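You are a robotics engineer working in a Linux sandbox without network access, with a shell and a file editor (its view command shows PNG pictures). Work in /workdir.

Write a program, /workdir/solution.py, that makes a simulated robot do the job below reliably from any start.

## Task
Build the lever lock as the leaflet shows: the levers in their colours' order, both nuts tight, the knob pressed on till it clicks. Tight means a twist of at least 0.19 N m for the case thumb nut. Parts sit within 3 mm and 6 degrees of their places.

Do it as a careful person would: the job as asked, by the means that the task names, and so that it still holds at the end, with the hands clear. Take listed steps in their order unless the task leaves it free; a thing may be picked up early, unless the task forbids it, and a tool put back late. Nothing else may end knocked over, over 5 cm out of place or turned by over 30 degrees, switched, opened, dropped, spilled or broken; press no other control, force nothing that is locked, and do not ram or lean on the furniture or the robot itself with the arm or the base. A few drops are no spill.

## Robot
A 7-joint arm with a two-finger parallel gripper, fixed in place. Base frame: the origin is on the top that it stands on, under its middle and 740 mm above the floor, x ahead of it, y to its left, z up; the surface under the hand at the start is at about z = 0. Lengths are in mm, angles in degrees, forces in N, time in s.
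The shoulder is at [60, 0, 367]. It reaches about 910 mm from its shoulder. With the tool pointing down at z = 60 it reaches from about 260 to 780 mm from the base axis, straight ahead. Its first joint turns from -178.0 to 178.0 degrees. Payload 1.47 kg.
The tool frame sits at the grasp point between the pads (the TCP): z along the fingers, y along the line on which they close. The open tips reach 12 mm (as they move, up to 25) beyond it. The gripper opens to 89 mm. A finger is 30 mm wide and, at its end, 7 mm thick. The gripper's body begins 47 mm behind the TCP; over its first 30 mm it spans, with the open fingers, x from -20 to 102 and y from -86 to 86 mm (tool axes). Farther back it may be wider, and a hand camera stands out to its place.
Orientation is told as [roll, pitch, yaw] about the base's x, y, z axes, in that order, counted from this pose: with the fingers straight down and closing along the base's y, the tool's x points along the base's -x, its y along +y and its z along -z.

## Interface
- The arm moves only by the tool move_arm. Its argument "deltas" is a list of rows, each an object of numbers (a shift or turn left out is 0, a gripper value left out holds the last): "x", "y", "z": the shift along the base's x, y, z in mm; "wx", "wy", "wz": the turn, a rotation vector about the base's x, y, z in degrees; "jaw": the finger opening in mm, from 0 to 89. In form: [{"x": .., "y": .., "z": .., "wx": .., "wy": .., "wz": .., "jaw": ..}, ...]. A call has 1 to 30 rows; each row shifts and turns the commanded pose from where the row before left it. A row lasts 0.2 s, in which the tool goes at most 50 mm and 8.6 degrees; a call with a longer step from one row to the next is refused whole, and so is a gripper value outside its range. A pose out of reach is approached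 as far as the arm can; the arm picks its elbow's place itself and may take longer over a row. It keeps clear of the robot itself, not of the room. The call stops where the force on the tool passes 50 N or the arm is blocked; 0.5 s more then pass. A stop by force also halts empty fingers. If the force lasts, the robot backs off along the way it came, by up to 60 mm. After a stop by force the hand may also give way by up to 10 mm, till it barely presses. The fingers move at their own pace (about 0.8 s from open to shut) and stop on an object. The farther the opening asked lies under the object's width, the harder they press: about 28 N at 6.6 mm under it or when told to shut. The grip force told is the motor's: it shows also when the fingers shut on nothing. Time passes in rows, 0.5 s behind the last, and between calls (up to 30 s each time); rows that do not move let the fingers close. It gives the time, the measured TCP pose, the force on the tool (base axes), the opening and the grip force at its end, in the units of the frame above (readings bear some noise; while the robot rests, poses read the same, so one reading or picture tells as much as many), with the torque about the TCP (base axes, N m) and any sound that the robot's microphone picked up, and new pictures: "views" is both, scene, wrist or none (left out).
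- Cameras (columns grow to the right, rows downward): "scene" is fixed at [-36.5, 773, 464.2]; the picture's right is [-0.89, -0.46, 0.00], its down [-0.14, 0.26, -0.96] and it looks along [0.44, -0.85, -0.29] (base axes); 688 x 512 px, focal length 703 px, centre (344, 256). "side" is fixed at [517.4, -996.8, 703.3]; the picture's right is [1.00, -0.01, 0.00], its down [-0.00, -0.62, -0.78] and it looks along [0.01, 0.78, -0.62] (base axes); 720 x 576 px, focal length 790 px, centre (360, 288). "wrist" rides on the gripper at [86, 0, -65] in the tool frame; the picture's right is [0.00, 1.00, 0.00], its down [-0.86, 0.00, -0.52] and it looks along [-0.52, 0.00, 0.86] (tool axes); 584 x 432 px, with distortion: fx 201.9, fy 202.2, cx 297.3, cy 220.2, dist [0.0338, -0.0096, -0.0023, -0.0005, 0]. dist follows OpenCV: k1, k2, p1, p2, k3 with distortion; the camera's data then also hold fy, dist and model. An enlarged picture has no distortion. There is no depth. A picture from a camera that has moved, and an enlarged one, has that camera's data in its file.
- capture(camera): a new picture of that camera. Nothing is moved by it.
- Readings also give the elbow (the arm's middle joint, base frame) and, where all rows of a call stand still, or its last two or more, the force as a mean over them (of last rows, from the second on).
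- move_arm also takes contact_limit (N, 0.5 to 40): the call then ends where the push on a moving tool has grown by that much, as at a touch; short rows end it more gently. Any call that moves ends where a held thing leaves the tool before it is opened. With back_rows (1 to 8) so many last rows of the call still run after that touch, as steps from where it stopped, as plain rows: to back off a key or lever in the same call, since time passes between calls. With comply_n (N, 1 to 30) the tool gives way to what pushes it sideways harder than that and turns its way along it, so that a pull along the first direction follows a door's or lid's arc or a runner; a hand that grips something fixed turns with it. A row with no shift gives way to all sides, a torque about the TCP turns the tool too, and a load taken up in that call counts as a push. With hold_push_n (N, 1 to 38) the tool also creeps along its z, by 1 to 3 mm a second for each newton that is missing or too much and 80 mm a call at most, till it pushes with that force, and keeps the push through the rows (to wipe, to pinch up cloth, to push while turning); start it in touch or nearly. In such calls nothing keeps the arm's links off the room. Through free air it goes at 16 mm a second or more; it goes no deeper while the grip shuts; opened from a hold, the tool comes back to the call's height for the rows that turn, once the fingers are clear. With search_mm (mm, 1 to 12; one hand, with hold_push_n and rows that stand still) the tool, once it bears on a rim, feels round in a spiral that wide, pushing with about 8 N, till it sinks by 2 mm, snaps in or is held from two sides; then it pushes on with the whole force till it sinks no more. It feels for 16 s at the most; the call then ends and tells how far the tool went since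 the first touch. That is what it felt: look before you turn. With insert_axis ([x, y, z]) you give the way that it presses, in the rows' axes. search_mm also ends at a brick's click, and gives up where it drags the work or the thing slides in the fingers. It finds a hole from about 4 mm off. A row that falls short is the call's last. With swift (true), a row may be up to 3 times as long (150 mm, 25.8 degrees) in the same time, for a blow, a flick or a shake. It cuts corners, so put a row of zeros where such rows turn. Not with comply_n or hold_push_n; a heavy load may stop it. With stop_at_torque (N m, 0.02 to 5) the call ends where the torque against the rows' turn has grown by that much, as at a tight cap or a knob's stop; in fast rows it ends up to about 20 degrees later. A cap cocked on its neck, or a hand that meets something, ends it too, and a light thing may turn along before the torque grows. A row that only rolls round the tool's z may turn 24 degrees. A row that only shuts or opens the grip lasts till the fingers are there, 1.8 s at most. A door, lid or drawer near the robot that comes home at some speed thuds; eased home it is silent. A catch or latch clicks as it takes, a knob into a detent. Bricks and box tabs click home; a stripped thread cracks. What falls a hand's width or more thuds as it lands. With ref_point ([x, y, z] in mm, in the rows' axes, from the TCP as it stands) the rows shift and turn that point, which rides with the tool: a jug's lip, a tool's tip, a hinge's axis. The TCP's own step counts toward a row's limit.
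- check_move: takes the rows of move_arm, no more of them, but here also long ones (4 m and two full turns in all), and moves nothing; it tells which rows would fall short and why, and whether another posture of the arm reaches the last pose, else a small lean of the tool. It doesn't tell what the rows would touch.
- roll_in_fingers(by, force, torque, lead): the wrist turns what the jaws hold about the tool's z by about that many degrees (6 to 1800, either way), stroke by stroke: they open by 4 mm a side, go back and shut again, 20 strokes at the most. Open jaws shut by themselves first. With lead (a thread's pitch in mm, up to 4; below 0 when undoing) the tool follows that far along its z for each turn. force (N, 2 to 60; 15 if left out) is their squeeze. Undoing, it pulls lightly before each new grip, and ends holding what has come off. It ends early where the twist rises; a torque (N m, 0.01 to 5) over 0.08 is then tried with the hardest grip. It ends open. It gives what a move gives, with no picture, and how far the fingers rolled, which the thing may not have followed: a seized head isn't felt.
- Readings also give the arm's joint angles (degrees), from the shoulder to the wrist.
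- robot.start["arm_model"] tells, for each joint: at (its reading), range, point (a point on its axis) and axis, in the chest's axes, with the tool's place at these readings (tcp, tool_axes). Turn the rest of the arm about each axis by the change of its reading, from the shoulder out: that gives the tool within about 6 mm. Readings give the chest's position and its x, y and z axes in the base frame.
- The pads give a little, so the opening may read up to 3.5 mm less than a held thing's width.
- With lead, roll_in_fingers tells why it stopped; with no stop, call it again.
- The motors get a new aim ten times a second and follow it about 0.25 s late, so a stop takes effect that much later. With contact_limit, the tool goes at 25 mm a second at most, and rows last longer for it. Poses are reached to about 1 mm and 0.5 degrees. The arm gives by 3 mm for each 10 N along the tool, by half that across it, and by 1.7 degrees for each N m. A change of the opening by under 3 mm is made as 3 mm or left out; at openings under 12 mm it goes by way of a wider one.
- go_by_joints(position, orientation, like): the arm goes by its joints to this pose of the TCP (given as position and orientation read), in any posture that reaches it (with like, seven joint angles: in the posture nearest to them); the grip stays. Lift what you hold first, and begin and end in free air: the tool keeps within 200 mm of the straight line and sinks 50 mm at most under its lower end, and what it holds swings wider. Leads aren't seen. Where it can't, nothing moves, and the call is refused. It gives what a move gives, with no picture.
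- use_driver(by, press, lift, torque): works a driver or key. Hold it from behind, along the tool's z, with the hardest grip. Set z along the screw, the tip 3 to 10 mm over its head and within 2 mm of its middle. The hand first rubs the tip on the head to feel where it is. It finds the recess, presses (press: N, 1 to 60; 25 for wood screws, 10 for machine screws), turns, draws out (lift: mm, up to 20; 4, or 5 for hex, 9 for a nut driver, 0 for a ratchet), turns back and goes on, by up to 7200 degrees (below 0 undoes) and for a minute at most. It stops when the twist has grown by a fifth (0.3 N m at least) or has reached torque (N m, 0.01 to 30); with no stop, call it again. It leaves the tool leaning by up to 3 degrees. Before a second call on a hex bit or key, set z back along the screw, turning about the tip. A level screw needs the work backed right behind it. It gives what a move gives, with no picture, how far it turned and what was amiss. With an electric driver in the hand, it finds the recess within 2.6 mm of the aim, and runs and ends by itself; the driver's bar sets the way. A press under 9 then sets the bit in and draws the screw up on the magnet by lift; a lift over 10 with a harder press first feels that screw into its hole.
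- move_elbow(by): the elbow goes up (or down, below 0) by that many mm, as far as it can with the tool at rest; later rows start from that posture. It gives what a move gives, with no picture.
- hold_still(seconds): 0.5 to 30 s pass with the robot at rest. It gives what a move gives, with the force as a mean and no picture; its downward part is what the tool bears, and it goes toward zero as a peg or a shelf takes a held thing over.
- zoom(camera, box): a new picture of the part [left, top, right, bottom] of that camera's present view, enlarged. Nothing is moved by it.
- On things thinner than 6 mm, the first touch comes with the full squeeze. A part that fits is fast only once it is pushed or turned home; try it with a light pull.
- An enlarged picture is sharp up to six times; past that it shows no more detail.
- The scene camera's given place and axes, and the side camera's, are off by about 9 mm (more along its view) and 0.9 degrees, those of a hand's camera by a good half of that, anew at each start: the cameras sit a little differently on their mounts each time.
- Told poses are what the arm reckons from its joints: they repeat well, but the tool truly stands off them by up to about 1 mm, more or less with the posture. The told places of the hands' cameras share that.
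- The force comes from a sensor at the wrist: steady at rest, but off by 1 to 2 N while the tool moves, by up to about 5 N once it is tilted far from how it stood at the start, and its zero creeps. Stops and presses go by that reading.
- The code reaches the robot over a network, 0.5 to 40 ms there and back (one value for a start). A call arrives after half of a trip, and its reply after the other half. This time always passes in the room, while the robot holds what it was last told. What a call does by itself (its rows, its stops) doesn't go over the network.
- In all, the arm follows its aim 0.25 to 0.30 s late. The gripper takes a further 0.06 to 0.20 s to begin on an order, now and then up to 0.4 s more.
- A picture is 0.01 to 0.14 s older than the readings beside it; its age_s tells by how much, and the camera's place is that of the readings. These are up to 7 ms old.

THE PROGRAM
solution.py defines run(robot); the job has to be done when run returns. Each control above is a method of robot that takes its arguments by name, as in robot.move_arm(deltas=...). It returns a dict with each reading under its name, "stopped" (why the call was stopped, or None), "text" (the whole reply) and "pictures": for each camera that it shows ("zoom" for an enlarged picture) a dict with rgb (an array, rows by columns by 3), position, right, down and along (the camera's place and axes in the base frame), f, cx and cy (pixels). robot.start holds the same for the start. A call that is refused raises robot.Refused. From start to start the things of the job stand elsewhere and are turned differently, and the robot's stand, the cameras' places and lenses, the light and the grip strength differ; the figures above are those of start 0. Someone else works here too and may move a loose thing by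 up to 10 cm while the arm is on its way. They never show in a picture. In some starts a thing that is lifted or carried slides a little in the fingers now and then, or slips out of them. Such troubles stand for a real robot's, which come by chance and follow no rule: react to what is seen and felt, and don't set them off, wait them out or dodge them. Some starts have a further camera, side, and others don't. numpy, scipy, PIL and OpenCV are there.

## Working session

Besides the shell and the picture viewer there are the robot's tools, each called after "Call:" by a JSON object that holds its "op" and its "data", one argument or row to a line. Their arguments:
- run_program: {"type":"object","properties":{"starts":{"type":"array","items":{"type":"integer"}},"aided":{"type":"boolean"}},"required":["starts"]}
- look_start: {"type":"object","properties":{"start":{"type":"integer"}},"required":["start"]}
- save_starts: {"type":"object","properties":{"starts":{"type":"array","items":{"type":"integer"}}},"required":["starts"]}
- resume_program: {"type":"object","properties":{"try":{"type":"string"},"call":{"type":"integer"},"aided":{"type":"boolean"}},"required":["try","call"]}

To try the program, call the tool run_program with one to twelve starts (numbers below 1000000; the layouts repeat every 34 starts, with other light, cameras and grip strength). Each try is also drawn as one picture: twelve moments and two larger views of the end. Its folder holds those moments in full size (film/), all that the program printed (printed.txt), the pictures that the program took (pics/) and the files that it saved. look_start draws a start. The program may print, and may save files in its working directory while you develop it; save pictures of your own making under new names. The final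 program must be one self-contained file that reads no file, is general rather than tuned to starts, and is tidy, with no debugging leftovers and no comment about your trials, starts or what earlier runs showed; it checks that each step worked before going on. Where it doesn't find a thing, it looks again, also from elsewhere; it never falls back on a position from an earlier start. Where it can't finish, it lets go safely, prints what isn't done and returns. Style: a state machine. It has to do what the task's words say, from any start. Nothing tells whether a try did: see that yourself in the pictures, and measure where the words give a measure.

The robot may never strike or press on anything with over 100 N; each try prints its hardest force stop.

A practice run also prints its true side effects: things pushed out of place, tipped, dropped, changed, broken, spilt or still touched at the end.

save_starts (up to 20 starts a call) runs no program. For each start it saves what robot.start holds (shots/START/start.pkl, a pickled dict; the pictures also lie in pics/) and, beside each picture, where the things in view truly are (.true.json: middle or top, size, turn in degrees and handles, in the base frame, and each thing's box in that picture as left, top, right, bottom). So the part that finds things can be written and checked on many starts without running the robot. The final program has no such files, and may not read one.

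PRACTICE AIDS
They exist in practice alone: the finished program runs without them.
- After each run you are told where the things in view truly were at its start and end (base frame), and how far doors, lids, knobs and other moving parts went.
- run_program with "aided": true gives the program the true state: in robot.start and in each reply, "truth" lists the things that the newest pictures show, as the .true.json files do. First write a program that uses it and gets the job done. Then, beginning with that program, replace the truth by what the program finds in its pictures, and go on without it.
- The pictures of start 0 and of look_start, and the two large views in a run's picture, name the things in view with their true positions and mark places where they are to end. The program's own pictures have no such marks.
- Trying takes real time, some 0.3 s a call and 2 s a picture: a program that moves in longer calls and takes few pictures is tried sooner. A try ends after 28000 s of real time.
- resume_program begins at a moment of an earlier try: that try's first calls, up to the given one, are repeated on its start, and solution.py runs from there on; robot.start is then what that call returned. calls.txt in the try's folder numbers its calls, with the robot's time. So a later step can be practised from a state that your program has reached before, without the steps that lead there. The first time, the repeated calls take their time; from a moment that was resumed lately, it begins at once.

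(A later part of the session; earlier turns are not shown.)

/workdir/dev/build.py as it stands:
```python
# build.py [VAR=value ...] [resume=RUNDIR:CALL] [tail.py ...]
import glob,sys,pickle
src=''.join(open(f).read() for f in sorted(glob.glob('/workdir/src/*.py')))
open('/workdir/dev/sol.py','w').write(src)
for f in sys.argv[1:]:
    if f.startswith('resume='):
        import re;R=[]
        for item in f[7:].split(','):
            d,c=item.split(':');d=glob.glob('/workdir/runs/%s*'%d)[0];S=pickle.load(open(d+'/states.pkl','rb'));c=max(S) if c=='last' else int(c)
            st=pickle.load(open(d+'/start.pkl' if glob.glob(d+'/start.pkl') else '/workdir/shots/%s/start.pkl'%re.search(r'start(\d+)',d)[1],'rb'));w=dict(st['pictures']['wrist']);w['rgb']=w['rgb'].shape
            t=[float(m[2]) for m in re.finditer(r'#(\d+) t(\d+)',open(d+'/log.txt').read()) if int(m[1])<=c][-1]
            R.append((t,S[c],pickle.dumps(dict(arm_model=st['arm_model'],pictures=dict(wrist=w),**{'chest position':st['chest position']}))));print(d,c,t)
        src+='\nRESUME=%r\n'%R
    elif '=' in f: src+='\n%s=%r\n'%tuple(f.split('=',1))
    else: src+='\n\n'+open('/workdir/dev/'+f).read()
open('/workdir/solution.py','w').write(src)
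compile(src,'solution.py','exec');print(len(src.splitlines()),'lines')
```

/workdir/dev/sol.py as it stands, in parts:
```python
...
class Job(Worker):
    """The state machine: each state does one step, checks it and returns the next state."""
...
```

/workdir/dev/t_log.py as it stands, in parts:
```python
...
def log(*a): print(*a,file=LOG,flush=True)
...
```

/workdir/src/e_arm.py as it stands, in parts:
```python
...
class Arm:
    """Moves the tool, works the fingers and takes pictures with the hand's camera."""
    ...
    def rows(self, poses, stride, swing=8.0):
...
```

```bash
cd /workdir && cat src/i_work.py
```

```text
# ---------------------------------------------------------------------------------- moving and looking about

HEADROOM = 58       # nothing that may have been moved unseen stands higher than this


class Failure(Exception):
    """A step did not work."""


def over(pose, terrain, points):
    """A pose raised till the points are well clear of all that is below."""
    return raised(pose, max(terrain.lifts([pose], points)[0, -1] + 10, 0))


def route(start, goal, terrain, points):
    """Poses that lead up from start, round the shoulder at a safe height, and down to the goal."""
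    a, b = polar(start), polar(goal)
    length = max(norm(goal[:3, 3] - start[:3, 3]), 2.4 * norm((b - a)[3:]))
    legs = int(np.clip(length / 70, 1, 8))
    steps = 1 + int(length / 12 / legs)
    way = np.linspace(a, b, legs * steps + 1)
    rise = terrain.lifts([from_polar(*at) for at in way], points)[:, -1] + 10
    safe = maximum_filter1d(np.where(rise > 0, way[:, 2] + rise, 0), 2 * steps + 1)[::steps]
    way = way[::steps]
    way[:, 2] = np.maximum(way[:, 2], np.minimum(np.maximum.accumulate(safe), np.maximum.accumulate(safe[::-1])[::-1]))
    return [from_polar(*at) for at in way] + [goal]


class Worker:
    """Travels and looks, clear of everything that is known to stand around."""

    def __init__(self, robot):
        self.arm = Arm(robot)
        self.kit = None
        self.parts = parts_list()
        self.part = None            # the part in work
        self.held = None            # its pose in the tool's frame while the fingers hold it
        self.held_width = 0.0
        self.wary = False           # whether something may stand or hang in the way unseen
        self.mirages = []           # the bodies that a close look has not borne out

    def bodies(self, without=None):
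        fixed = [] if self.kit is None else [Body(CASE, self.kit), Body(HOLDERS, self.kit)]
        return fixed + [part.body for part in self.parts if part is not without and part.pose is not None]

    def part_bodies(self):
        """The parts whose poses are known, the one in the fingers too."""
        if self.held is None:
            return self.bodies()[2:]
        return self.bodies(self.part)[2:] + [Body(self.part.kind.shape, self.arm.tool @ self.held)]

    def overall(self, without=None):
        terrain = Terrain(self.kit, self.bodies(without if self.held is None else self.part), 400 * EX, 900, 2.0)
        lowest = HEADROOM - 10 + self.wary * (30 if self.held is None else 2 * self.part.kind.shape.radius + 30)
        terrain.heights[1:-1, 1:-1] = np.maximum(terrain.heights[1:-1, 1:-1], lowest)
        return terrain

    def outline(self, opening=0, held=None):
        """Points on the hand and on what it holds, in the tool's frame."""
        points, held = hand_points(round(opening or self.arm.opening)), self.held if held is None else held
        return points if held is None else np.vstack([points, apply(held, self.part.kind.shape.skin)])

    def travel(self, goal, then=(), jaw=None):
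        """Goes to a pose in free air if the arm can, and can then go on through further poses."""
        arm, terrain = self.arm, self.overall()
        points = self.outline() if self.held is not None else mitten_points(round(max(arm.opening, jaw or 0)))
        if arm.flipped and self.held is None:
            spot = from_polar(heading(apply(self.kit, (-60, -200, 0)) - SHOULDER), HANDY, 240, 0)
            arm.move(*route(raised(arm.aim, max(240 - arm.aim[2, 3], 0)), spot, terrain, points))
            arm.go_by_joints(spot)
        path = route(arm.aim, goal, terrain, points)
        if self.held is None and not arm.chain.solve(path[1:] + list(then))[1].all():
            return False
        arm.raise_elbow(0.5)
        if not arm.can_follow(path + list(then)):
            arm.raise_elbow(0.03)
            if not arm.can_follow(path + list(then)):
                return False
        if not arm.move(*path, jaw=jaw, rest=2, stride=48 if self.held is None else 30):
            self.check_grip()
            self.wary = True
            raise Failure("the arm was stopped on its way")
        return True

    def rise(self):
        """Goes straight up till the hand is clear of everything."""
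        self.grope(over(self.arm.aim, self.overall(), self.outline(WIDE_OPEN)), 25, 5)

    def viewpoints(self, point, distance):
        """Tool poses that the arm can take to look at a point, and their lines of sight."""
        poses, sights = [], []
        for roll, lean, slant in lattice(range(-135, 136, 45), (-16, 0, 18, 36), np.radians((10, 26))):
            axes = from_polar(heading(point - SHOULDER), 0, 0, roll, 0, -lean)[:3, :3]
            sights.append(axes @ (-np.sin(slant), 0, np.cos(slant)))
            poses.append(rigid(axes, point - distance * sights[-1] - axes @ CAMERA[:3, 3]))
        poses, sights = np.array(poses), np.array(sights)
        joints, good = self.arm.chain.solve(poses)
        good &= (joints[:, 5] > 12) & (self.overall().room(poses, mitten_points(WIDE_OPEN), 10) >= 10)
        return poses[good], sights[good]

    def face(self, point, distances, preference):
        """Goes to the viewpoint that the preference, a cost of its polar pose and line of sight, likes best."""
        options, roll = [], polar(self.arm.aim)[3]
        for distance in distances:
            options += [(preference(polar(pose), sight) + abs(polar(pose)[3] - roll) / 20 + distance / 4, pose, sight)
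                        for pose, sight in zip(*self.viewpoints(point, distance))]
        for _, pose, sight in sorted(options, key=lambda option: option[0])[:6]:
            if self.travel(pose, jaw=WIDE_OPEN):
                return sight
        return None

    def overview(self, point, aside, tile):
        """Four views that together show the table around a point, from above it or a little aside."""
        def preference(at, sight):
            return angle_between(sight, -EZ) + (380 - at[2]) / 3

        if self.face(point + aside, (230 + tile, 190 + tile), preference) is None:
            return []
        across, along = unit(self.arm.tool[:3, 1] * (1, 1, 0)), unit(np.cross(self.arm.tool[:3, 1], EZ))
        return [self.arm.zoom(point + 1.35 * tile * a * across + tile * b * along, 1.1 * tile)
                for a, b in lattice((-1, 1), (-1, 1))]

    def overviews(self, spots, tile):
        stations = list(filter(None, [self.overview(point, aside, tile) for point, aside in spots]))
        if not stations:
            raise Failure("the table cannot be looked at")
        self.follow_case(stations)
        return stations

    def close_ups(self, body, count, margin):
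        """Close views of a body from several sides."""
        views, sights = [], []

        def preference(at, sight):
            apart = min([angle_between(sight, other) for other in sights] + [45])
            hidden = STAND.hide(body.hull, body.middle - 200 * sight).mean()
            return max(angle_between(sight, -EZ), 25) - 2 * apart + 100 * hidden

        for _ in range(count):
            sight = self.face(body.middle, (165, 200, 250), preference)
            if sight is not None:
                sights.append(sight)
                views.append(self.arm.zoom(body.hull, margin))
        return views

    def examine(self, part, credible):
        """Looks closely at the place where a part is thought to be; tells its pose, if it is there, and the views.

        In its seat a part's edges run close to those of others, so there none of them are claimed.
        """
        kind, body, others, near_seat = part.kind, part.body, self.bodies(part), part.near_seat(self.kit)
        views = self.close_ups(body, 2, 16)
        if not views:
            return None, views
        for view in () if near_seat else views:
            view.claim([Body(BARE_MAT, self.kit), *others])
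        place = undo(self.kit, body.middle)
        relief = Relief([[view] for view in views], place[:2] - 22, place[:2] + 22, self.kit)
        level = max(body.foot - self.kit[2, 3], 0)
        guesses = next(relief.search(kind.shape, kind.rests, (level,), 1, len(kind.rests)))
        fit = best_fit(kind, [part.pose] + guesses, views, others, self.kit, 0.2)
        if fit.score > (LIKELY if near_seat else credible):
            return kind.nearest(fit.pose, part.pose), views
        if fit.score < FAINT:
            self.mirages.append(body)
        return None, views

    def grope(self, goal, limit=3.0, stride=1.5):
        """A slow move that ends at a touch; tells whether it got to the goal."""
        arrived = self.arm.move(goal, stride=stride, swing=2, contact_limit=limit)
        self.check_grip()
        return arrived

    def check_grip(self):
        """Notices a slip. If the fingers were down among other things, what they have now may be one of those."""
        arm = self.arm
        gone = "left the tool" in str(arm.reading["stopped"])
        if self.held is not None and (gone or abs(arm.opening - self.held_width) > 4 or not self.holding()):
            others = Terrain(self.kit, self.bodies(self.part), arm.tool[:3, 3], 150)
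            gone |= others.room([arm.tool], jaw_points(round(self.held_width)))[0] < 0
            self.held_width, self.wary = 0 if gone else arm.opening, self.wary or not gone
            raise Failure(f"the {self.part.name} slipped")

    def holding(self):
        return self.held is not None and min(self.arm.opening, self.held_width) > 1.5

    def check_hold(self):
        """Finds how the part sits in the fingers by now; tells whether that could be seen."""
        kind, tool = self.part.kind, self.arm.tool
        guess = Body(kind.shape, tool @ self.held)
        fit = fit_in_hand(guess, self.arm.zoom(guess.hull, 8), self.bodies(self.part), tool, kind.play)
        if fit.score > FAINT:
            self.held = inverse(tool) @ fit.pose
        else:
            self.wary = True
        return fit.score > FAINT

    def kit_near(self, point):
        """The kit's pose as it shows around a point from where the hand is now."""
        fit = fit_case(self.kit, [self.arm.zoom(point, 50)], self.part_bodies())
        return fit.pose if fit.score > FAINT else self.kit

    def follow_case(self, stations=None):
        """Looks whether the case has been pushed; the mat and what lies on it have then gone along."""
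        stations = stations or [[self.arm.zoom(apply(self.kit, CASE.hull))]]
        kit = pushed_case(self.kit, stations, self.part_bodies())
        if kit is not None:
            for part in self.parts:
                if part.pose is not None and part.body.foot > self.kit[2, 3] + MAT_TOP / 2:
                    part.pose = kit @ inverse(self.kit) @ part.pose
            self.kit = self.arm.chain.kit = kit
```

```bash
cd /workdir && sed -n 1,300p src/j_job.py
```

```text
# ------------------------------------------------------------------------------------------------ the job

TRIES = 12                  # how often one part may be begun
SURVEY = ((-180, 10), (-160, -200), (0, -210), (0, 10), (160, 20), (160, -200), (320, -190), (380, -80), (300, 20))
WORK_PLACE = (((-320, -340), (450, 165)), ((-420, -420), (520, 175)))     # searched at first, and later on
NUT_WIDTH = NUT.handles[0].width
SNUG, TIGHT = 0.09, 0.19    # twists in N m: of a nut that has come down on the cover, and of a tight one
PUSHES = (8, 14, 20, 26, 32, 38, 38)    # in N, on the knob
STROKES = 26                # the half turns that a nut may take
SEARCH = [radius * np.array([np.cos(2.4 * n), np.sin(2.4 * n)]) for n, radius in enumerate(0.32 * np.arange(22) ** 0.5)]
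BLIND = range(8, 13)        # the tries at a seat that go by the planned hold, in case the looks mislead
FAILURES = 20               # how many steps may fail in all
BAD_DATA = (ValueError, IndexError, cv2.error)      # what a fit or a plan raises when it has nothing to go on


class Job(Worker):
    """The state machine: each state does one step, checks it and returns the next state."""

    def __init__(self, robot):
        super().__init__(robot)
        self.plan = self.planner = None
        self.surveys = self.tries = self.failures = self.strokes = 0
        self.snug = False       # whether the nut in work has come down on the cover
        self.idle_twist = 0.0   # what the wrist reads with the fingers free

    def start(self):
        """Draws the hand in, away from whatever may stand around, and turns it to the middle of its range."""
        arm = self.arm
        at = polar(arm.aim)
        at[3] += 360 * round((arm.reading["joint angles"][6] - at[3]) / 360)
        inside = np.r_[np.clip(at[0], -70, 10), 370, 300, at[3], 0, 0]
        way = np.vstack([np.linspace(at, inside, 4), np.linspace(inside, inside * (1, 1, 1, 0, 0, 0), 5)])
        arm.move(*(from_polar(*at) for at in way))
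        arm.raise_elbow()
        return self.find_case

    def find_case(self):
        arm = self.arm
        for azimuth in (-10, -40, 20):
            way = np.linspace(polar(arm.aim), (azimuth, 360, 300, 0, 0, -25), 4)
            arm.move(*(from_polar(*at) for at in way), jaw=WIDE_OPEN, rest=2)
            spots = apply(shift(SHOULDER[0]) @ turn(z=azimuth), lattice((350, 560), (-280, 0, 280), (0,)))
            views = [arm.zoom(spot, 130) for spot in spots]
            relief = Relief([views], (250, -450), (750, 450), np.eye(4))
            for pose, in relief.search(CASE, UP, (MAT_TOP,), 3):
                fit = refine(Body(CASE, pose), views, spread=(5, 5, 10, 1, 1, 4), reach=5, slack=0.4)
                if fit.score > 0.3 and fit.seen > 300:
                    self.kit = arm.chain.kit = fit.pose
                    return self.calibrate
        raise Failure("the lock case was not found")

    def calibrate(self):
        """Looks at the case from many sides to learn where it stands and how the camera sits on the hand."""
        eyes, cases, miss = [], [], np.inf
        for roll, lean in ((0, 0), (45, 18), (135, 0), (90, -16), (-45, 18), (-135, 0), (-90, 18), (0, -16)):
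            point = apply(self.kit, (10, 0, 45))
            if self.face(point, (210,), lambda at, sight: abs(at[3] - roll) + 2 * abs(at[5] + lean)) is None:
                continue
            view = self.arm.zoom(apply(self.kit, lattice((-70, 100), (-55, 55), (50,))), 2)
            fit = max((refine(Body(CASE, self.kit), [view], spread=(6, 6, 6, 1, 1, 1), reach=reach, most=2000)
                       for reach in (2, 5, 12)), key=lambda fit: fit.score)
            if fit.score > 0.3:
                eyes.append(view.pose @ inverse(self.arm.mount))
                cases.append(eyes[-1] @ inverse(view.pose) @ fit.pose)
                self.arm.mount, self.kit, miss = calibrated(eyes, cases)
        if len(eyes) < 4 or miss > 0.5:
            self.kit, self.arm.mount = None, np.eye(4)
            raise Failure("the views of the case do not agree")
        return self.survey

    def survey(self):
        """Looks over the whole work place, each time from other spots, and finds all the loose parts."""
        again = min(self.surveys, 1)
        aside = apply(turn(z=140 * self.surveys), (45 * again, 0, 0))
        stations = self.overviews([(apply(self.kit, aside + (x, y, 0)), 0) for x, y in SURVEY], 100)
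        loose = [part for part in self.parts if not part.done and (part is not self.part or part.pose is None)]
        self.surveys += 1
        self.identify(loose, stations, WORK_PLACE[again], again)
        return self.next_part

    def seek(self):
        """Looks for the part around the place where it was lost; it may lie there in any way."""
        point = np.r_[self.part.lost_at[:2], 20]
        stations = self.overviews([(point, apply(spin @ turn(z=50 * self.tries), 70 * EX)) for spin in spins(120)], 55)
        place = undo(self.kit, point)[:2]
        for rigour in (1, 2):
            if self.part.pose is None:
                self.identify([self.part], stations, (place - 110, place + 110), rigour)
        return self.survey if self.part.pose is None else self.next_part

    def identify(self, parts, stations, area, rigour):
        """Takes the best sightings that do not get in each other's way; looks closer at the doubtful ones."""
        def merit(sighting):
            body = Body(sighting[0].shape, sighting[1].pose)
            alike = sum(other.shape is body.shape and norm(other.middle - body.middle) < 8 for other in self.mirages)
            return sighting[1].score * 0.85 ** alike

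        doubts = Counter()
        fixed = self.bodies()[:2] + [part.body for part in self.parts if part not in parts and part.pose is not None]
        sightings = sorted(sight_parts(parts, stations, fixed, self.kit, area, rigour), key=merit, reverse=True)
        for part in parts:
            part.lose()
        for kind, fit in sightings:
            part = next((part for part in parts if part.kind is kind and part.pose is None), None)
            if part is None or any(Body(kind.shape, fit.pose).overlap(other) > 0.06 for other in self.bodies()):
                continue
            if merit((kind, fit)) >= SURE:
                part.pose = fit.pose
            elif doubts[kind] < 4:
                doubts[kind] += 1
                part.pose = fit.pose
                part.pose, _ = self.examine(part, self.credible)
        sort_levers([part for part in parts if part.kind is LEVER], stations)

    @property
    def credible(self):
        """The score from which a close look is believed; it sinks as the search goes on."""
        return LIKELY - 0.015 * max(self.tries - 2, 0)

    def next_part(self):
        part = next((part for part in self.parts if not part.done), None)
        if part is None:
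            return self.finish
        if part is not self.part:
            self.part, self.tries, self.wary = part, 0, False
        self.tries += 1
        if self.tries > TRIES or self.failures >= FAILURES:
            return self.finish
        return self.inspect if part.pose is not None else self.survey if part.lost_at is None else self.seek

    def inspect(self):
        """Looks closely at the part in work."""
        part = self.part
        pose, views = self.examine(part, self.credible)
        seen = part
        if pose is not None and part.kind is LEVER:
            seen, pose = self.read_lever(pose, views)
        if pose is None or seen.done:
            part.lose()
            return self.seek
        part.pose, seen.pose = seen.pose, pose      # two levers that were mistaken for each other change places
        if seen is not part:
            return self.next_part
        if part.near_seat(self.kit):
            self.follow_case()
            part.pose = pose
        if part.sits(self.kit):
            return self.seated
        if part.fast:
            raise Failure(f"the {part.name} is fast but does not sit as it should")
        self.planner = Planner(self.arm.chain, self.kit, self.bodies(part), part)
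        return self.choose_grip

    def read_lever(self, pose, views):
        """Tells which lever has been seen, and its pose; the outline is the same both ways up, but not the print."""
        printed, misses = face_up(pose, views), paint_misses(pose, views)
        lever = min(self.parts, key=lambda part: misses.get(part.name, np.inf)) if printed else self.part
        return lever, pose if printed == (pose[2, 2] > 0) else pose @ LEVER_OVER

    def choose_grip(self):
        self.plan = self.planner.plan()
        if self.plan is None or len(self.part.refused) > 15:
            self.part.refused = ()
            raise Failure(f"no grip was found for the {self.part.name}")
        if self.plan.seating and self.part.kind is NUT:
            spin = polar(self.plan.target @ self.plan.grip)[3] - polar(self.on_nut())[3]
            self.plan = self.plan._replace(target=self.plan.target @ turn(z=spin))
        return self.approach

    def approach(self):
        """Goes over the part and looks whether it still lies as it did."""
        arm, part, plan = self.arm, self.part, self.plan
        grip, end = part.pose @ plan.grip, plan.target @ plan.grip
        terrain, laden = self.overall(part), self.outline(plan.width, inverse(plan.grip))
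        hover = over(withdrawn(grip, 25), self.overall(), mitten_points(round(plan.opening)))
        onward = [withdrawn(grip, 25), grip, *route(grip, over(end, terrain, laden), terrain, laden), end]
        if not self.travel(hover, onward, plan.opening):
            part.refused += (grip,)
            return self.choose_grip
        view = arm.zoom(part.body.hull, 6)
        fit = refine(part.body, [view], self.bodies(part), (0.7, 0.7, 0.3, 0.3, 0.3, 1.5), reach=2)
        if fit.seen < 25:       # something else hides it from here
            return self.pick
        if fit.score < 0.7 * LIKELY:
            part.refused += (grip,)
            return self.next_part
        part.pose = fit.pose
        return self.pick

    def pick(self):
        """Shuts the fingers on the part; where they would have little of it, they go down till they touch."""
        arm, part, plan = self.arm, self.part, self.plan
        grip = part.pose @ plan.grip
        x, _, z = undo(plan.grip, part.kind.shape.skin).T
        bite = np.minimum(PAD - np.abs(x), tip_reach(plan.width) - z).max()
        flat = bite < 5 and (part.kind.drop > 2.5 or not plan.seating)
        if self.grope(withdrawn(grip, 25), 4, 5) and not self.grope(grip @ shift(z=2.7 * flat), 3, 2.5) and not flat:
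            arm.move(withdrawn(arm.aim, 0.7))
        if norm(grip[:3, 3] - arm.tool[:3, 3]) > 2.5 + 1.2 * flat:
            part.refused += (grip,)
            raise Failure(f"the fingers met something on their way to the {part.name}")
        arm.grip(0)
        if not -plan.give < arm.opening - plan.width < 2:
            raise Failure(f"the fingers did not close on the {part.name}")
        self.held, self.held_width = inverse(arm.tool) @ part.pose, arm.opening
        return self.lift

    def lift(self):
        """Lifts the part clear of what is around it; from under the stand's edge it is drawn out first."""
        way, hull = [self.arm.aim], self.part.body.hull
        if STAND.gaps(lift(hull[:, :2], STAND_TOP))[0] < 4:
            way += [raised(way[0], 6), shift(STAND_FRONT + 6 - hull[:, 0].min(), 0, 6) @ way[0]]
        rise = self.planner.around.lifts(way[-1:], self.outline())[0, -3]
        if not all(self.grope(pose, 25, 5) for pose in way[1:] + [raised(way[-1], np.clip(rise, 0, 60) + 12)]):
            self.held = None
            raise Failure(f"the {self.part.name} is stuck")
        self.check_hold()
        return self.carry

    def bring(self):
        """Takes the part over the place where it is to go, if the arm can."""
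        goal = self.plan.target @ inverse(self.held)
        return self.travel(over(goal, self.overall(), self.outline()), [goal])

    def carry(self):
        if not self.bring():
            raise Failure(f"the {self.part.name} cannot be brought to its place")
        return self.insert if self.plan.seating else self.set_down

    def set_down(self):
        self.check_hold()
        target = self.plan.target @ inverse(self.held)
        if self.grope(raised(target, 8), 4, 5):
            self.grope(raised(target, -2))
        return self.release

    def insert(self):
        """Lowers the part into its seat; where it is held up, tries again a little aside."""
        arm, part, seat = self.arm, self.part, inverse(self.kit) @ self.plan.target
        self.see_hold()
        self.follow_case()
        target = self.kit @ seat
        terrain = Terrain(self.kit, self.bodies(part), target[:3, 3])
        hand, offsets = hand_points(round(self.plan.width + RELEASE_SPARE)), list(SEARCH)
        hold, arm.clicked = self.held, False    # each look starts from this hold, so that its errors do not add up
        for number in range(len(SEARCH)):
            goal, aside = target @ inverse(self.held), offsets.pop(0)
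            entry = max(terrain.lifts([goal], self.outline())[0, -4], 0) + 9
            if arm.aim[2, 3] < goal[2, 3] + entry:
                self.grope(raised(arm.aim, goal[2, 3] + entry - arm.aim[2, 3]), 15, 4)
            self.grope(raised(goal, entry), 4, 5)
            self.held = hold
            self.see_hold()
            if norm(apply(self.held - hold, part.kind.shape.hull)).max() > 2:
                hold = self.held
            falls = terrain.lifts([target @ inverse(self.held)], hand)[0, :3] + 0.8
            slid = norm(step_between(self.held, inverse(self.plan.grip), part.kind.shape.middle)) > 5
            if slid and falls[0] > part.kind.drop + 2:
                raise Failure(f"the {part.name} has slid too far in the fingers")
            if number in BLIND and not slid:
                self.held, aside = inverse(self.plan.grip), SEARCH[BLIND.index(number)]
            fall = np.clip(falls[falls < part.kind.drop + 2].max(initial=falls[0]), -1, part.kind.drop)
            goal = self.kit_near(target[:3, 3]) @ shift(*aside) @ seat @ inverse(self.held)
            arm.settle(raised(goal, entry))
            free = arm.force
            self.grope(raised(goal, fall), 2.5)
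            if arm.tool[2, 3] - goal[2, 3] < max(fall, 0) + 1.8 + part.kind.proud:
                return self.start_thread if part.kind is NUT else self.release
            nudge = ((arm.force - free) @ self.kit[:3, :3])[:2]
            if norm(nudge) > 0.5 and norm(aside) < 1.6:
                offsets.insert(0, aside + 0.55 * unit(nudge))
        raise Failure(f"the {part.name} does not go into its seat")

    def see_hold(self):
        if not self.check_hold():
            raise Failure(f"the {self.part.name} cannot be made out in the fingers")

    def release(self):
        arm, part = self.arm, self.part
        part.pose, self.held = arm.tool @ self.held, None
        self.let_go(self.plan.width)
        if self.plan.seating:
            return self.verify
        part.pose, part.releases = at_rest(part.body), (*part.releases, part.pose[2, :3])
        return self.next_part

    def open_fingers(self, width, spare):
        """Opens the fingers beyond a part's width, as far as there is room."""
        arm = self.arm
        terrain = Terrain(self.kit, self.bodies(self.part), arm.tool[:3, 3], 150)
        openings = [min(round(width + more), WIDE_OPEN) for more in np.linspace(spare, RELEASE_SPARE, 6)]
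        roomy = [opening for opening in openings if terrain.room([arm.tool], hand_points(opening), -1.5)[0] >= 1]
        arm.grip(max((roomy + openings[-1:])[0], 12))

    def let_go(self, width):
        self.open_fingers(width, 12)
        self.grope(withdrawn(self.arm.aim, 25), 8, 5)
        self.arm.move(raised(self.arm.aim, 25), rest=2)
```

```bash
cd /workdir && sed -n 300,470p src/j_job.py; cat dev/t_log.py dev/t_drop.py
```

```text
        self.arm.move(raised(self.arm.aim, 25), rest=2)

    def verify(self):
        """Looks whether the part sits in its seat."""
        part = self.part
        seated = Body(part.kind.shape, part.kind.nearest(self.kit @ part.seat, part.pose))
        fit = fit_in_seat(seated, [self.arm.zoom(seated.hull, 10)], self.bodies(part))
        part.pose = fit.pose
        return self.seated if fit.score > LIKELY and part.sits(self.kit) else self.next_part

    def seated(self):
        part = self.part
        if part.kind.proud and not part.fast:
            return self.reach_nut if part.kind is NUT else self.press
        part.done = True
        return self.next_part

    def on_nut(self, turned=0.0, height=0.0):
        """The tool's pose at a nut's stud, so far into a half turn whose ends are clear of the cover's boss."""
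        azimuth, radius, seat = polar(self.kit @ self.part.seat @ DOWN)[:3]
        roll = np.clip((azimuth - heading(self.kit[:3, 0])) % 180 - 180, -150, -30)
        return from_polar(azimuth, radius, seat + 4.5 + tip_reach(NUT_WIDTH) + height, roll + turned)

    def start_thread(self):
        """Gives the nut half a turn about its own axis under a light push, so that the thread takes."""
        arm, axis = self.arm, (self.arm.tool @ self.held)[:3, 3]
        arm.move(*(nudged(arm.aim, np.r_[np.zeros(5), -angle], axis) for angle in span(30, 180, 30)), hold_push_n=3)
        arm.aim = arm.tool
        self.part.pose, self.held, self.strokes, self.snug = arm.tool @ self.held, None, 0, False
        return self.regrip

    def reach_nut(self):
        if not self.travel(self.on_nut(0, 30), [self.on_nut(), self.on_nut(90), self.on_nut(180)], NUT_WIDTH + 7):
            raise Failure(f"the {self.part.name} is out of reach")
        self.strokes, self.snug = 0, False
        return self.regrip

    def regrip(self):
        """Opens the fingers, turns them back above the cover's boss and takes the nut anew."""
        arm = self.arm
        self.strokes += 1
        if self.strokes > STROKES:
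            raise Failure(f"the {self.part.name} does not get tight")
        self.open_fingers(NUT_WIDTH, 7)
        turned = wrapped(polar(arm.aim)[3] - polar(self.on_nut(90))[3]) + 90
        arm.move(self.on_nut(turned, 10), rest=0)
        arm.roll(-turned, jaw=NUT_WIDTH + 7)
        if not self.grope(self.on_nut(), 4, 5):
            raise Failure(f"the fingers met something on their way to the {self.part.name}")
        self.idle_twist = arm.twist
        arm.grip(0)
        if not -4 < arm.opening - NUT_WIDTH < 1.5:
            raise Failure(f"the fingers did not close on the {self.part.name}")
        return self.tighten if self.snug else self.screw

    def screw(self):
        """Runs the nut down by half a turn, or till it is snug."""
        self.snug = not self.arm.roll(180, stop_at_torque=SNUG)
        return self.regrip

    def tighten(self):
        """Turns the nut as hard as the grip allows, then feels in small steps whether that is tight."""
        arm, twists = self.arm, []
        arm.roll(35, swing=4, rest=0)
        for _ in range(25):
            arm.roll(2, rest=0)
            twists.append(arm.twist - self.idle_twist)
            if twists[-1] > TIGHT + max(0.08 - 0.004 * len(twists), 0.02):
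                self.part.fast = True
                self.let_go(NUT_WIDTH)
                return self.verify
        self.snug = max(twists) > SNUG
        return self.regrip

    def press(self):
        """Presses on the knob with the shut fingers, harder and harder, till it clicks."""
        arm, knob = self.arm, self.part
        top = rigid(place=apply(knob.pose, 2 * knob.kind.shape.middle)) @ DOWN
        azimuth, radius, height = polar(top)[:3]
        touch = from_polar(azimuth, radius, height + tip_reach(0), np.clip(polar(arm.aim)[3], -90, 90))
        if not self.travel(raised(touch, 20), [touch], 0):
            raise Failure("the knob is out of reach")
        if self.grope(raised(touch, -4)):
            raise Failure("the fingers did not meet the knob")
        for push in PUSHES:
            drift = (touch - arm.tool)[:2, 3]
            arm.move(shift(*drift) @ arm.aim, stride=1, rest=8, hold_push_n=push)
            if arm.clicked:
                break
        arm.move(raised(arm.aim, 50), stride=8, rest=2)
        arm.aim = arm.tool
        knob.fast = arm.clicked
        return self.verify if knob.fast else self.next_part

    def recover(self):
        """Frees the hand after a step that failed, and has a new look around."""
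        arm, part = self.arm, self.part
        if self.kit is None:
            return self.start
        if self.holding():
            return self.park
        if arm.reading["gripper_force"] > 5 and (self.held is None or arm.opening > 1.5):
            self.open_fingers(arm.opening, 8)
        if self.held is not None:
            part.pose, self.held = arm.tool @ self.held, None
            return self.trace_fall
        self.rise()
        return self.survey

    def trace_fall(self):
        """A part that has been dropped may have fallen into its seat; else it is sought."""
        part = self.part
        self.rise()
        if not part.near_seat(self.kit):
            part.lose()
            return self.seek
        part.pose = part.kind.nearest(self.kit @ part.seat, part.pose)
        return self.next_part

    def park(self):
        """Takes a part that will not go where it should to a free spot, to grip it anew."""
        self.rise()
        for target in self.planner.parkings(self.arm.tool @ self.held, inverse(self.held)):
            self.plan = self.plan._replace(target=target, seating=False)
            if self.bring():
                return self.set_down
        self.put_down()
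        return self.trace_fall

    def put_down(self):
        """Lowers what the fingers hold till it touches, and lets it go."""
        arm, part = self.arm, self.part
        arm.move(raised(arm.aim, -150), stride=4, contact_limit=3)
        part.pose, self.held = arm.tool @ self.held, None
        self.let_go(self.held_width)

    def finish(self):
        """Puts down what the fingers still hold, right where they are, and takes the hand clear."""
        arm = self.arm
        if self.holding():
            self.put_down()
        arm.move(raised(arm.aim, np.clip(260 - arm.aim[2, 3], 0, 100)))
        return self.report

    def report(self):
        missing = [part.name for part in self.parts if not part.done]
        print("Not done: " + ", ".join(missing) if missing else "The lock is built.")

    def after(self, failure):
        """The state that follows on a failure."""
        print(f"Trouble: {failure}")
        self.failures += 1
        beyond = self.failures - FAILURES
        return self.recover if beyond <= 0 else self.finish if beyond == 1 else self.report


def run(robot):
    job = Job(robot)
    state = job.start
    while state:
        try:
            state = state()
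        except (Failure, robot.Refused, *BAD_DATA) as failure:
            state = job.after(failure)
# ---- development tail: logs states and calls, saves overlays and resumable states
import pickle,time,traceback,os
STOP=globals().get('STOP');RESUME=globals().get('RESUME');LOG=open('log.txt','w');CALLS=[0];JOB=[None]
def log(*a): print(*a,file=LOG,flush=True)
def r1(v,n=1): return str(np.round(np.asarray(v,float),n).tolist()).replace(', ',' ')
def pack(v): return (cv2.imencode('.jpg',v.rgb,[1,97])[1],v.f,v.centre,v.pose,v.screens.items)
class Spy:
    def __init__(s,r):
        s.r=r;s.start=r.start;s.Refused=r.Refused
        if RESUME:
            now=r.hold_still(seconds=.5);_,s.state,d=min(RESUME,key=lambda x:abs(x[0]+1.5-now['time_s']));d=pickle.loads(d);d['pictures']['wrist']['rgb']=np.zeros(d['pictures']['wrist']['rgb'],np.uint8);s.start={**now,**d}
        pickle.dump({k:s.start[k] if k!='pictures' else dict(wrist=s.start[k]['wrist']) for k in('arm_model','pictures','chest position')},open('start.pkl','wb'))
    def __getattr__(s,n):
        def call(**k):
            CALLS[0]+=1;o=getattr(s.r,n)(**k)
            if n=='check_move':
                if 'every row is in reach' not in o['text']: log('    #%d CHECK'%CALLS[0],o['text'][:200])
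            elif n!='zoom':
                j=JOB[0];d=k.get('deltas',[]);tot=[sum(r.get(a,0) for r in d) for a in 'xyz']
                p=undo(j.kit,o['position']) if j.kit is not None else o['position']
                log('    #%d t%.0f %s n%d d%s %s-> %s F%s M%s w%.1f'%(CALLS[0],o['time_s'],n[:6],len(d),r1(tot),''.join('%s=%s '%(a[:7],b) for a,b in k.items() if a not in('deltas','position','orientation','like')),r1(p),r1(o['ft_force']),r1(o['wrist_torque'],2),o['width'])+(' j'+r1(o['joint angles'],0).replace('.0','') if len(d)>5 or not d else ''),(o['stopped'] or '').replace('the force on the tool changed by as much as was asked','TOUCH'),*['%s:%s'%(a,b) for a,b in o.items() if a not in s.start and a not in('stopped','text','pictures','truth') and 'mean' not in a and 'joints allow' not in a])
                for l in o['text'].split('\n'):
                    if any(w in l.lower() for w in('sound','heard','click','thud','crack','leant')): log('      SOUND',l[:150])
                if o['stopped'] and not os.path.exists('stop.txt'): open('stop.txt','w').write(o['text'])
            return o
        return call
FITS=[]
_mv=Arm.move
def mv(s,*p,**k):
    o=_mv(s,*p,**k);j=JOB[0]
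    if o and p and j.kit is not None: log('      miss',r1((s.tool-p[-1])[:3,3]@j.kit[:3,:3]))
    return o
Arm.move=mv
def spy_fit(name):
    f=globals()[name]
    def g(*a,**k):
        o=f(*a,**k);j=JOB[0]
        if name=='best_fit':
            if a[5]>.25: return o
            body,views,others=Body(a[0].shape,a[1][0]),a[2],a[3]
        else: body,views,others=a[0],a[1] if isinstance(a[1],list) else [a[1]],a[2]
        fr=a[3] if name=='fit_in_hand' else j.kit
        d=step_between(body.pose,o.pose,body.shape.middle);d=np.r_[d[:3]@fr[:3,:3],d[3:]@fr[:3,:3]]
        log('  F%d %s %s score %.2f seen %d moved %s at %s tilt %.1f'%(len(FITS),name,j.part and j.part.name,o.score,o.seen,r1(d),r1(apply(inverse(j.kit)@o.pose,body.shape.middle)),angle_between(o.pose[:3,2],EZ)))
        shapes=[CASE,HOLDERS]+[p.kind.shape for p in j.parts]
        pickle.dump((name,shapes.index(body.shape),body.pose,o,[pack(v) for v in views],[(shapes.index(b.shape),b.pose) for b in others],fr,j.kit) if 0 else (name,shapes.index(body.shape),body.pose,tuple(o),[pack(v) for v in views],[(shapes.index(b.shape),b.pose) for b in others],fr,j.kit),open('F%d.pkl'%len(FITS),'wb'));FITS.append(1)
        return o
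    globals()[name]=g
for n in('best_fit','fit_in_hand','fit_in_seat'): spy_fit(n)
_ck=Worker.kit_near
def ck(s,p):
    k=s.kit;o=_ck(s,p);log('  kit moved',r1((apply(o,undo(k,p))-p)@k[:3,:3],2),'(none)' if o is k else '');return o
Worker.kit_near=ck
_pc=pushed_case
def pushed_case(kit,st,others):
    t=time.time();o=_pc(kit,st,others);f=fit_case(kit,showing(st,Body(CASE,kit)),others)
    log('  case %.2f seen %d %.1fs'%(f.score,f.seen,time.time()-t),'' if o is None else 'PUSHED '+r1(step_between(kit,o)));return o
_sp=sight_parts
SV=[]
def sight_parts(parts,stations,fixed,kit,area,th):
    o=_sp(parts,stations,fixed,kit,area,th);shapes=[CASE,HOLDERS]+[p.kind.shape for p in JOB[0].parts];pickle.dump((kit,([p.name for p in parts],[(shapes.index(b.shape),b.pose) for b in fixed],area,th),[[pack(v) for v in s] for s in stations]),open('survey%d.pkl'%len(SV),'wb'));log('  V%d'%len(SV));SV.append(1)
    for k in dict.fromkeys(p.kind for p in parts): log('  sight',[p.name for p in parts if p.kind is k][0],' '.join('%.2f@%d,%d'%(f.score,*undo(kit,Body(k.shape,f.pose).middle)[:2]) for kk,f in o if kk is k)[:150])
    return o
def run(robot):
    robot=Spy(robot);job=JOB[0]=Job(robot);state=job.start;states={};t0=time.time();trail=[]
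    if RESUME:
        CALLS[0],job.kit,job.arm.mount,P,job.surveys=pickle.loads(robot.state);state=job.next_part;CALLS[0]+=1
        for p,(q,d) in zip(job.parts,P): p.pose,p.done,p.fast=q,d,d
        job.arm.chain.kit=job.kit
        for p in job.parts:
            if p.pose is None and not p.done and globals().get('LOST'): p.lost_at=apply(job.kit,(*dict(eval(LOST))[CALLS[0]-1],20))
    while state:
        n=state.__name__
        if n=='next_part':
            states[CALLS[0]]=pickle.dumps((CALLS[0],job.kit,job.arm.mount,[(p.pose,p.done) for p in job.parts],job.surveys));pickle.dump(states,open('states.pkl','wb'))
            if RESUME and STOP=='1' and job.part and job.part.done or STOP and any(p.done and p.name==STOP for p in job.parts): state=job.finish;continue
        log('==',n,job.part and job.part.name,'call',CALLS[0],'real %d'%(time.time()-t0),'mem',__import__('resource').getrusage(0).ru_maxrss//1024)
        if n=='approach':
            pl=job.plan;a,b=polar(job.part.pose@pl.grip),polar(pl.target@pl.grip)
            log('  plan %s cost %.1f w%d/%d tip %s pick r%d roll %d lean %d,%d  end r%d roll %d lean %d,%d tilt %d'%('seat' if pl.seating else 'TABLE',pl.cost,pl.width,pl.opening,r1(apply(pl.grip,(0,0,tip_reach(pl.width)))),*a[[1,3,4,5]],*b[[1,3,4,5]],angle_between(pl.target[:3,2],EZ)))
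        if n=='report':
            k=job.kit;print('kit',r1(k[:3,3]),round(heading(k[:3,0]),1)) if k is not None else 0
        try: state=state()
        except (Failure,robot.Refused) as f:
            log('!! FAILURE',f);state=job.after(f)
        except Exception: log(traceback.format_exc());print(traceback.format_exc()[-600:]);break
# ---- development tail (after t_log.py): drops parts once on purpose, skips those that cannot be finished
import zlib
FAILURES=90;TRIES=7;SKIPS=[0];DROPPED=set();ARMED=[0];RNG=[];DROP=globals().get('DROP','');TRUE={}
_carry,_order,_next=Job.carry,Arm.order,Job.next_part
def carry(s):
    if not RNG: RNG.append(np.random.default_rng(zlib.crc32(s.kit.tobytes())))
    if s.part.name not in DROPPED and (not DROP or any(w in s.part.name for w in DROP.split(','))): DROPPED.add(s.part.name);ARMED[0]=1
    return _carry(s)
def order(s,rows,**k):
    if ARMED[0] and len(rows)>4:
        ARMED[0]=0;n=RNG[0].integers(3,min(9,len(rows)-1)) if RNG[0].random()<.85 else RNG[0].integers(3,len(rows)-1)
        rows=[dict(r) for r in rows[:n+1]];rows[n-2]['jaw']=float(s.opening+9);log('  DROP',JOB[0].part.name,'row',n)
        _order(s,rows,**k);return _order(s,[{'jaw':0.}])
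    return _order(s,rows,**k)
def next_part(s):
    o=_next(s)
    if o==s.finish and not all(p.done for p in s.parts) and s.failures<FAILURES:
        SKIPS[0]+=1
        if SKIPS[0]>1: return o
        log('!! SKIPPED',s.part.name);print('SKIPPED',s.part.name);s.part.done=True
        if s.part.kind is LEVER:
            for p in s.parts:
                if p.kind is LEVER and not p.done: p.seat=raised(p.seat,-3)
        return s.next_part
    return o
Job.carry,Arm.order,Job.next_part=carry,order,next_part
_zoom=Arm.zoom
def zoom(s,*a):
    class R:
        def zoom(_,**k):
            o=r.zoom(**k);j=JOB[0]
            if j.part and j.held is None and j.part.name in DROPPED:
                w=j.part.name.replace('first ','').replace('second ','').replace(' lever',' lock').replace('key','bit key').replace('knob','door knob')
                for t in o.get('truth') or ():
                    if w in t['name']:
                        p=undo(j.kit,t['centre']);key=(t['name'],*np.round(p/3))
                        if key not in TRUE: TRUE[key]=1;log('  true',t['name'],r1(p,0),'tilt',t['tilt'])
            return o
    r=s.robot;s.robot=R()
    try: return _zoom(s,*a)
    finally: s.robot=r
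Arm.zoom=zoom
def after(s,f): 
    s.failures+=1;return s.recover if s.failures<=FAILURES else s.report
Job.after=after
```

```bash
cd /workdir && grep -h "left the tool" runs/*/log.txt | tail -5 | cut -c1-260; grep -c "left the tool" runs/04*/log.txt | grep -v ":0"; cat dev/S; cat dev/L
```

```text
    #956 t1270 move_a n1 d[0.0 0.0 0.0] -> [27.0 14.7 106.3] F[-0.4 0.4 0.4] M[-0.05 -0.05 0.0] w0.0 stopped in row 1: the held thing left the tool; the commanded pose is now the measured one stopped in row 1:the held thing left the tool; the commanded pose is
    #1030 t1331 move_a n16 d[-53.0 -29.0 43.4] -> [15.1 -24.0 164.5] F[0.1 0.0 0.6] M[-0.05 0.04 0.01] w0.0 j[-55 30 -3 114 55 68 39] stopped in row 16: the held thing left the tool; the commanded pose is now the measured one stopped in row 16:the held thing l
    #615 t822 move_a n30 d[126.7 84.0 72.1] -> [-63.2 -112.8 96.1] F[-1.3 -0.5 -0.8] M[0.1 -0.17 -0.03] w0.0 j[-25 12 -24 151 15 18 -73] stopped in row 17: the held thing left the tool; the commanded pose is now the measured one stopped in row 17:the held thin
    #2098 t2746 move_a n21 d[-58.4 -294.3 -49.2] -> [110.7 -182.3 136.9] F[0.3 0.2 -0.1] M[-0.04 0.05 -0.02] w0.0 j[-77 27 20 120 -24 27 24] stopped in row 16: the held thing left the tool; the commanded pose is now the measured one stopped in row 16:the held 
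    #178 t222 move_a n15 d[127.3 -235.2 51.9] -> [-101.5 39.0 98.0] F[0.1 -0.3 -0.8] M[0.06 0.03 0.01] w0.0 j[-31 14 10 144 4 32 22] stopped in row 6: the held thing left the tool; the commanded pose is now the measured one stopped in row 6:the held thing left
runs/041_start40/log.txt:2
runs/041_start42/log.txt:1
runs/041_start61/log.txt:1
runs/042_start104/log.txt:1
runs/042_start118/log.txt:1
runs/042_start125/log.txt:1
runs/042_start128/log.txt:2
runs/043_start105/log.txt:1
runs/043_start111/log.txt:2
runs/043_start114/log.txt:4
runs/043_start117/log.txt:1
runs/043_start127/log.txt:1
runs/046_start111/log.txt:1
#!/usr/bin/env python3
# S RUN : per part: looks(e) picks(p) insertion tries(i) surveys(S) table(T) failures(!), lowest scores
import sys,glob,re
for d in sorted(glob.glob('/workdir/runs/%s*'%sys.argv[1])):
    out={};cur='-';real=0
    try: L=open(d+'/log.txt').read().splitlines()
    except: continue
    for l in L:
        m=re.match(r'== (\w+) (.*) call (\d+) real (\d+)',l)
        if m:
            st,p,c,real=m.groups()
            if st!='next_part': cur=p.replace(' lever','').replace(' bolt','')[:6]
            out[cur]=out.get(cur,'')+{'survey':'S','inspect':'e','pick':'p','park':'P','set_down':'T','tighten':'t','press':'k'}.get(st,'')
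        elif l.startswith('  kit moved'): out[cur]+='i'
        elif l.startswith('!!'): out[cur]+='!%s '%c
        elif l.startswith('Traceback'): out[cur]+='CRASH'
    print(d.split('/')[-1],'real',real,' '.join('%s:%s'%(k,v) for k,v in out.items() if v not in('epi','S','','epit','epik') ))
#!/bin/bash
# L RUN : fits, plans and failures ; L RUN a b : everything between two calls
f=$(ls -d /workdir/runs/$1*|head -1)/log.txt
if [ -z "$2" ]; then grep -E '^  (F[0-9]|plan|kit|case|DROP|true|sight)|^!!|== (survey|finish)|Trace|Error' $f | sed 's/best_fit //; s/fit_in_//; s/score //; s/moved //' | cut -c1-150
else awk -v a=$2 -v b=$3 '/^    #/{n=substr($1,2)+0} /^==/{n=$(NF-4)} n>=a&&n<=b' $f | sed 's/move_a //; s/contact=/c=/;s/^ *//' | cut -c1-${4:-170}; fi
```

```bash
cd /workdir && cat > dev/t_drop2.py <<'EOF'
# ---- development tail (after t_log.py): drops each part once during its last descent; blind first try for the others
import zlib
FAILURES=60;DROPPED=set();RNG=[];TRUE={}
_order=Arm.order
def order(s,rows,**k):
    j=JOB[0]
    if k.get('contact_limit')==2.5 and j.held is not None and j.part.name not in DROPPED and len(rows)>3:
        if not RNG: RNG.append(np.random.default_rng(zlib.crc32(j.kit.tobytes())))
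        DROPPED.add(j.part.name)
        if RNG[0].random()<.6:
            n=int(RNG[0].integers(1,len(rows)-1));log('  DROP',j.part.name,'row',n,'of',len(rows))
            _order(s,rows[:n],**k)
            if s.reading['stopped']: return
            _order(s,[{'jaw':float(max(s.opening+5,12))}]);_order(s,[{'jaw':0.}])
            s.reading=dict(s.reading,stopped='stopped in row 1: the held thing left the tool');return
    return _order(s,rows,**k)
Arm.order=order
def after(s,f):
    s.failures+=1;return s.recover if s.failures<=FAILURES else s.report
Job.after=after
EOF
python3 dev/build.py t_log.py t_drop2.py
```

```text
2544 lines
```

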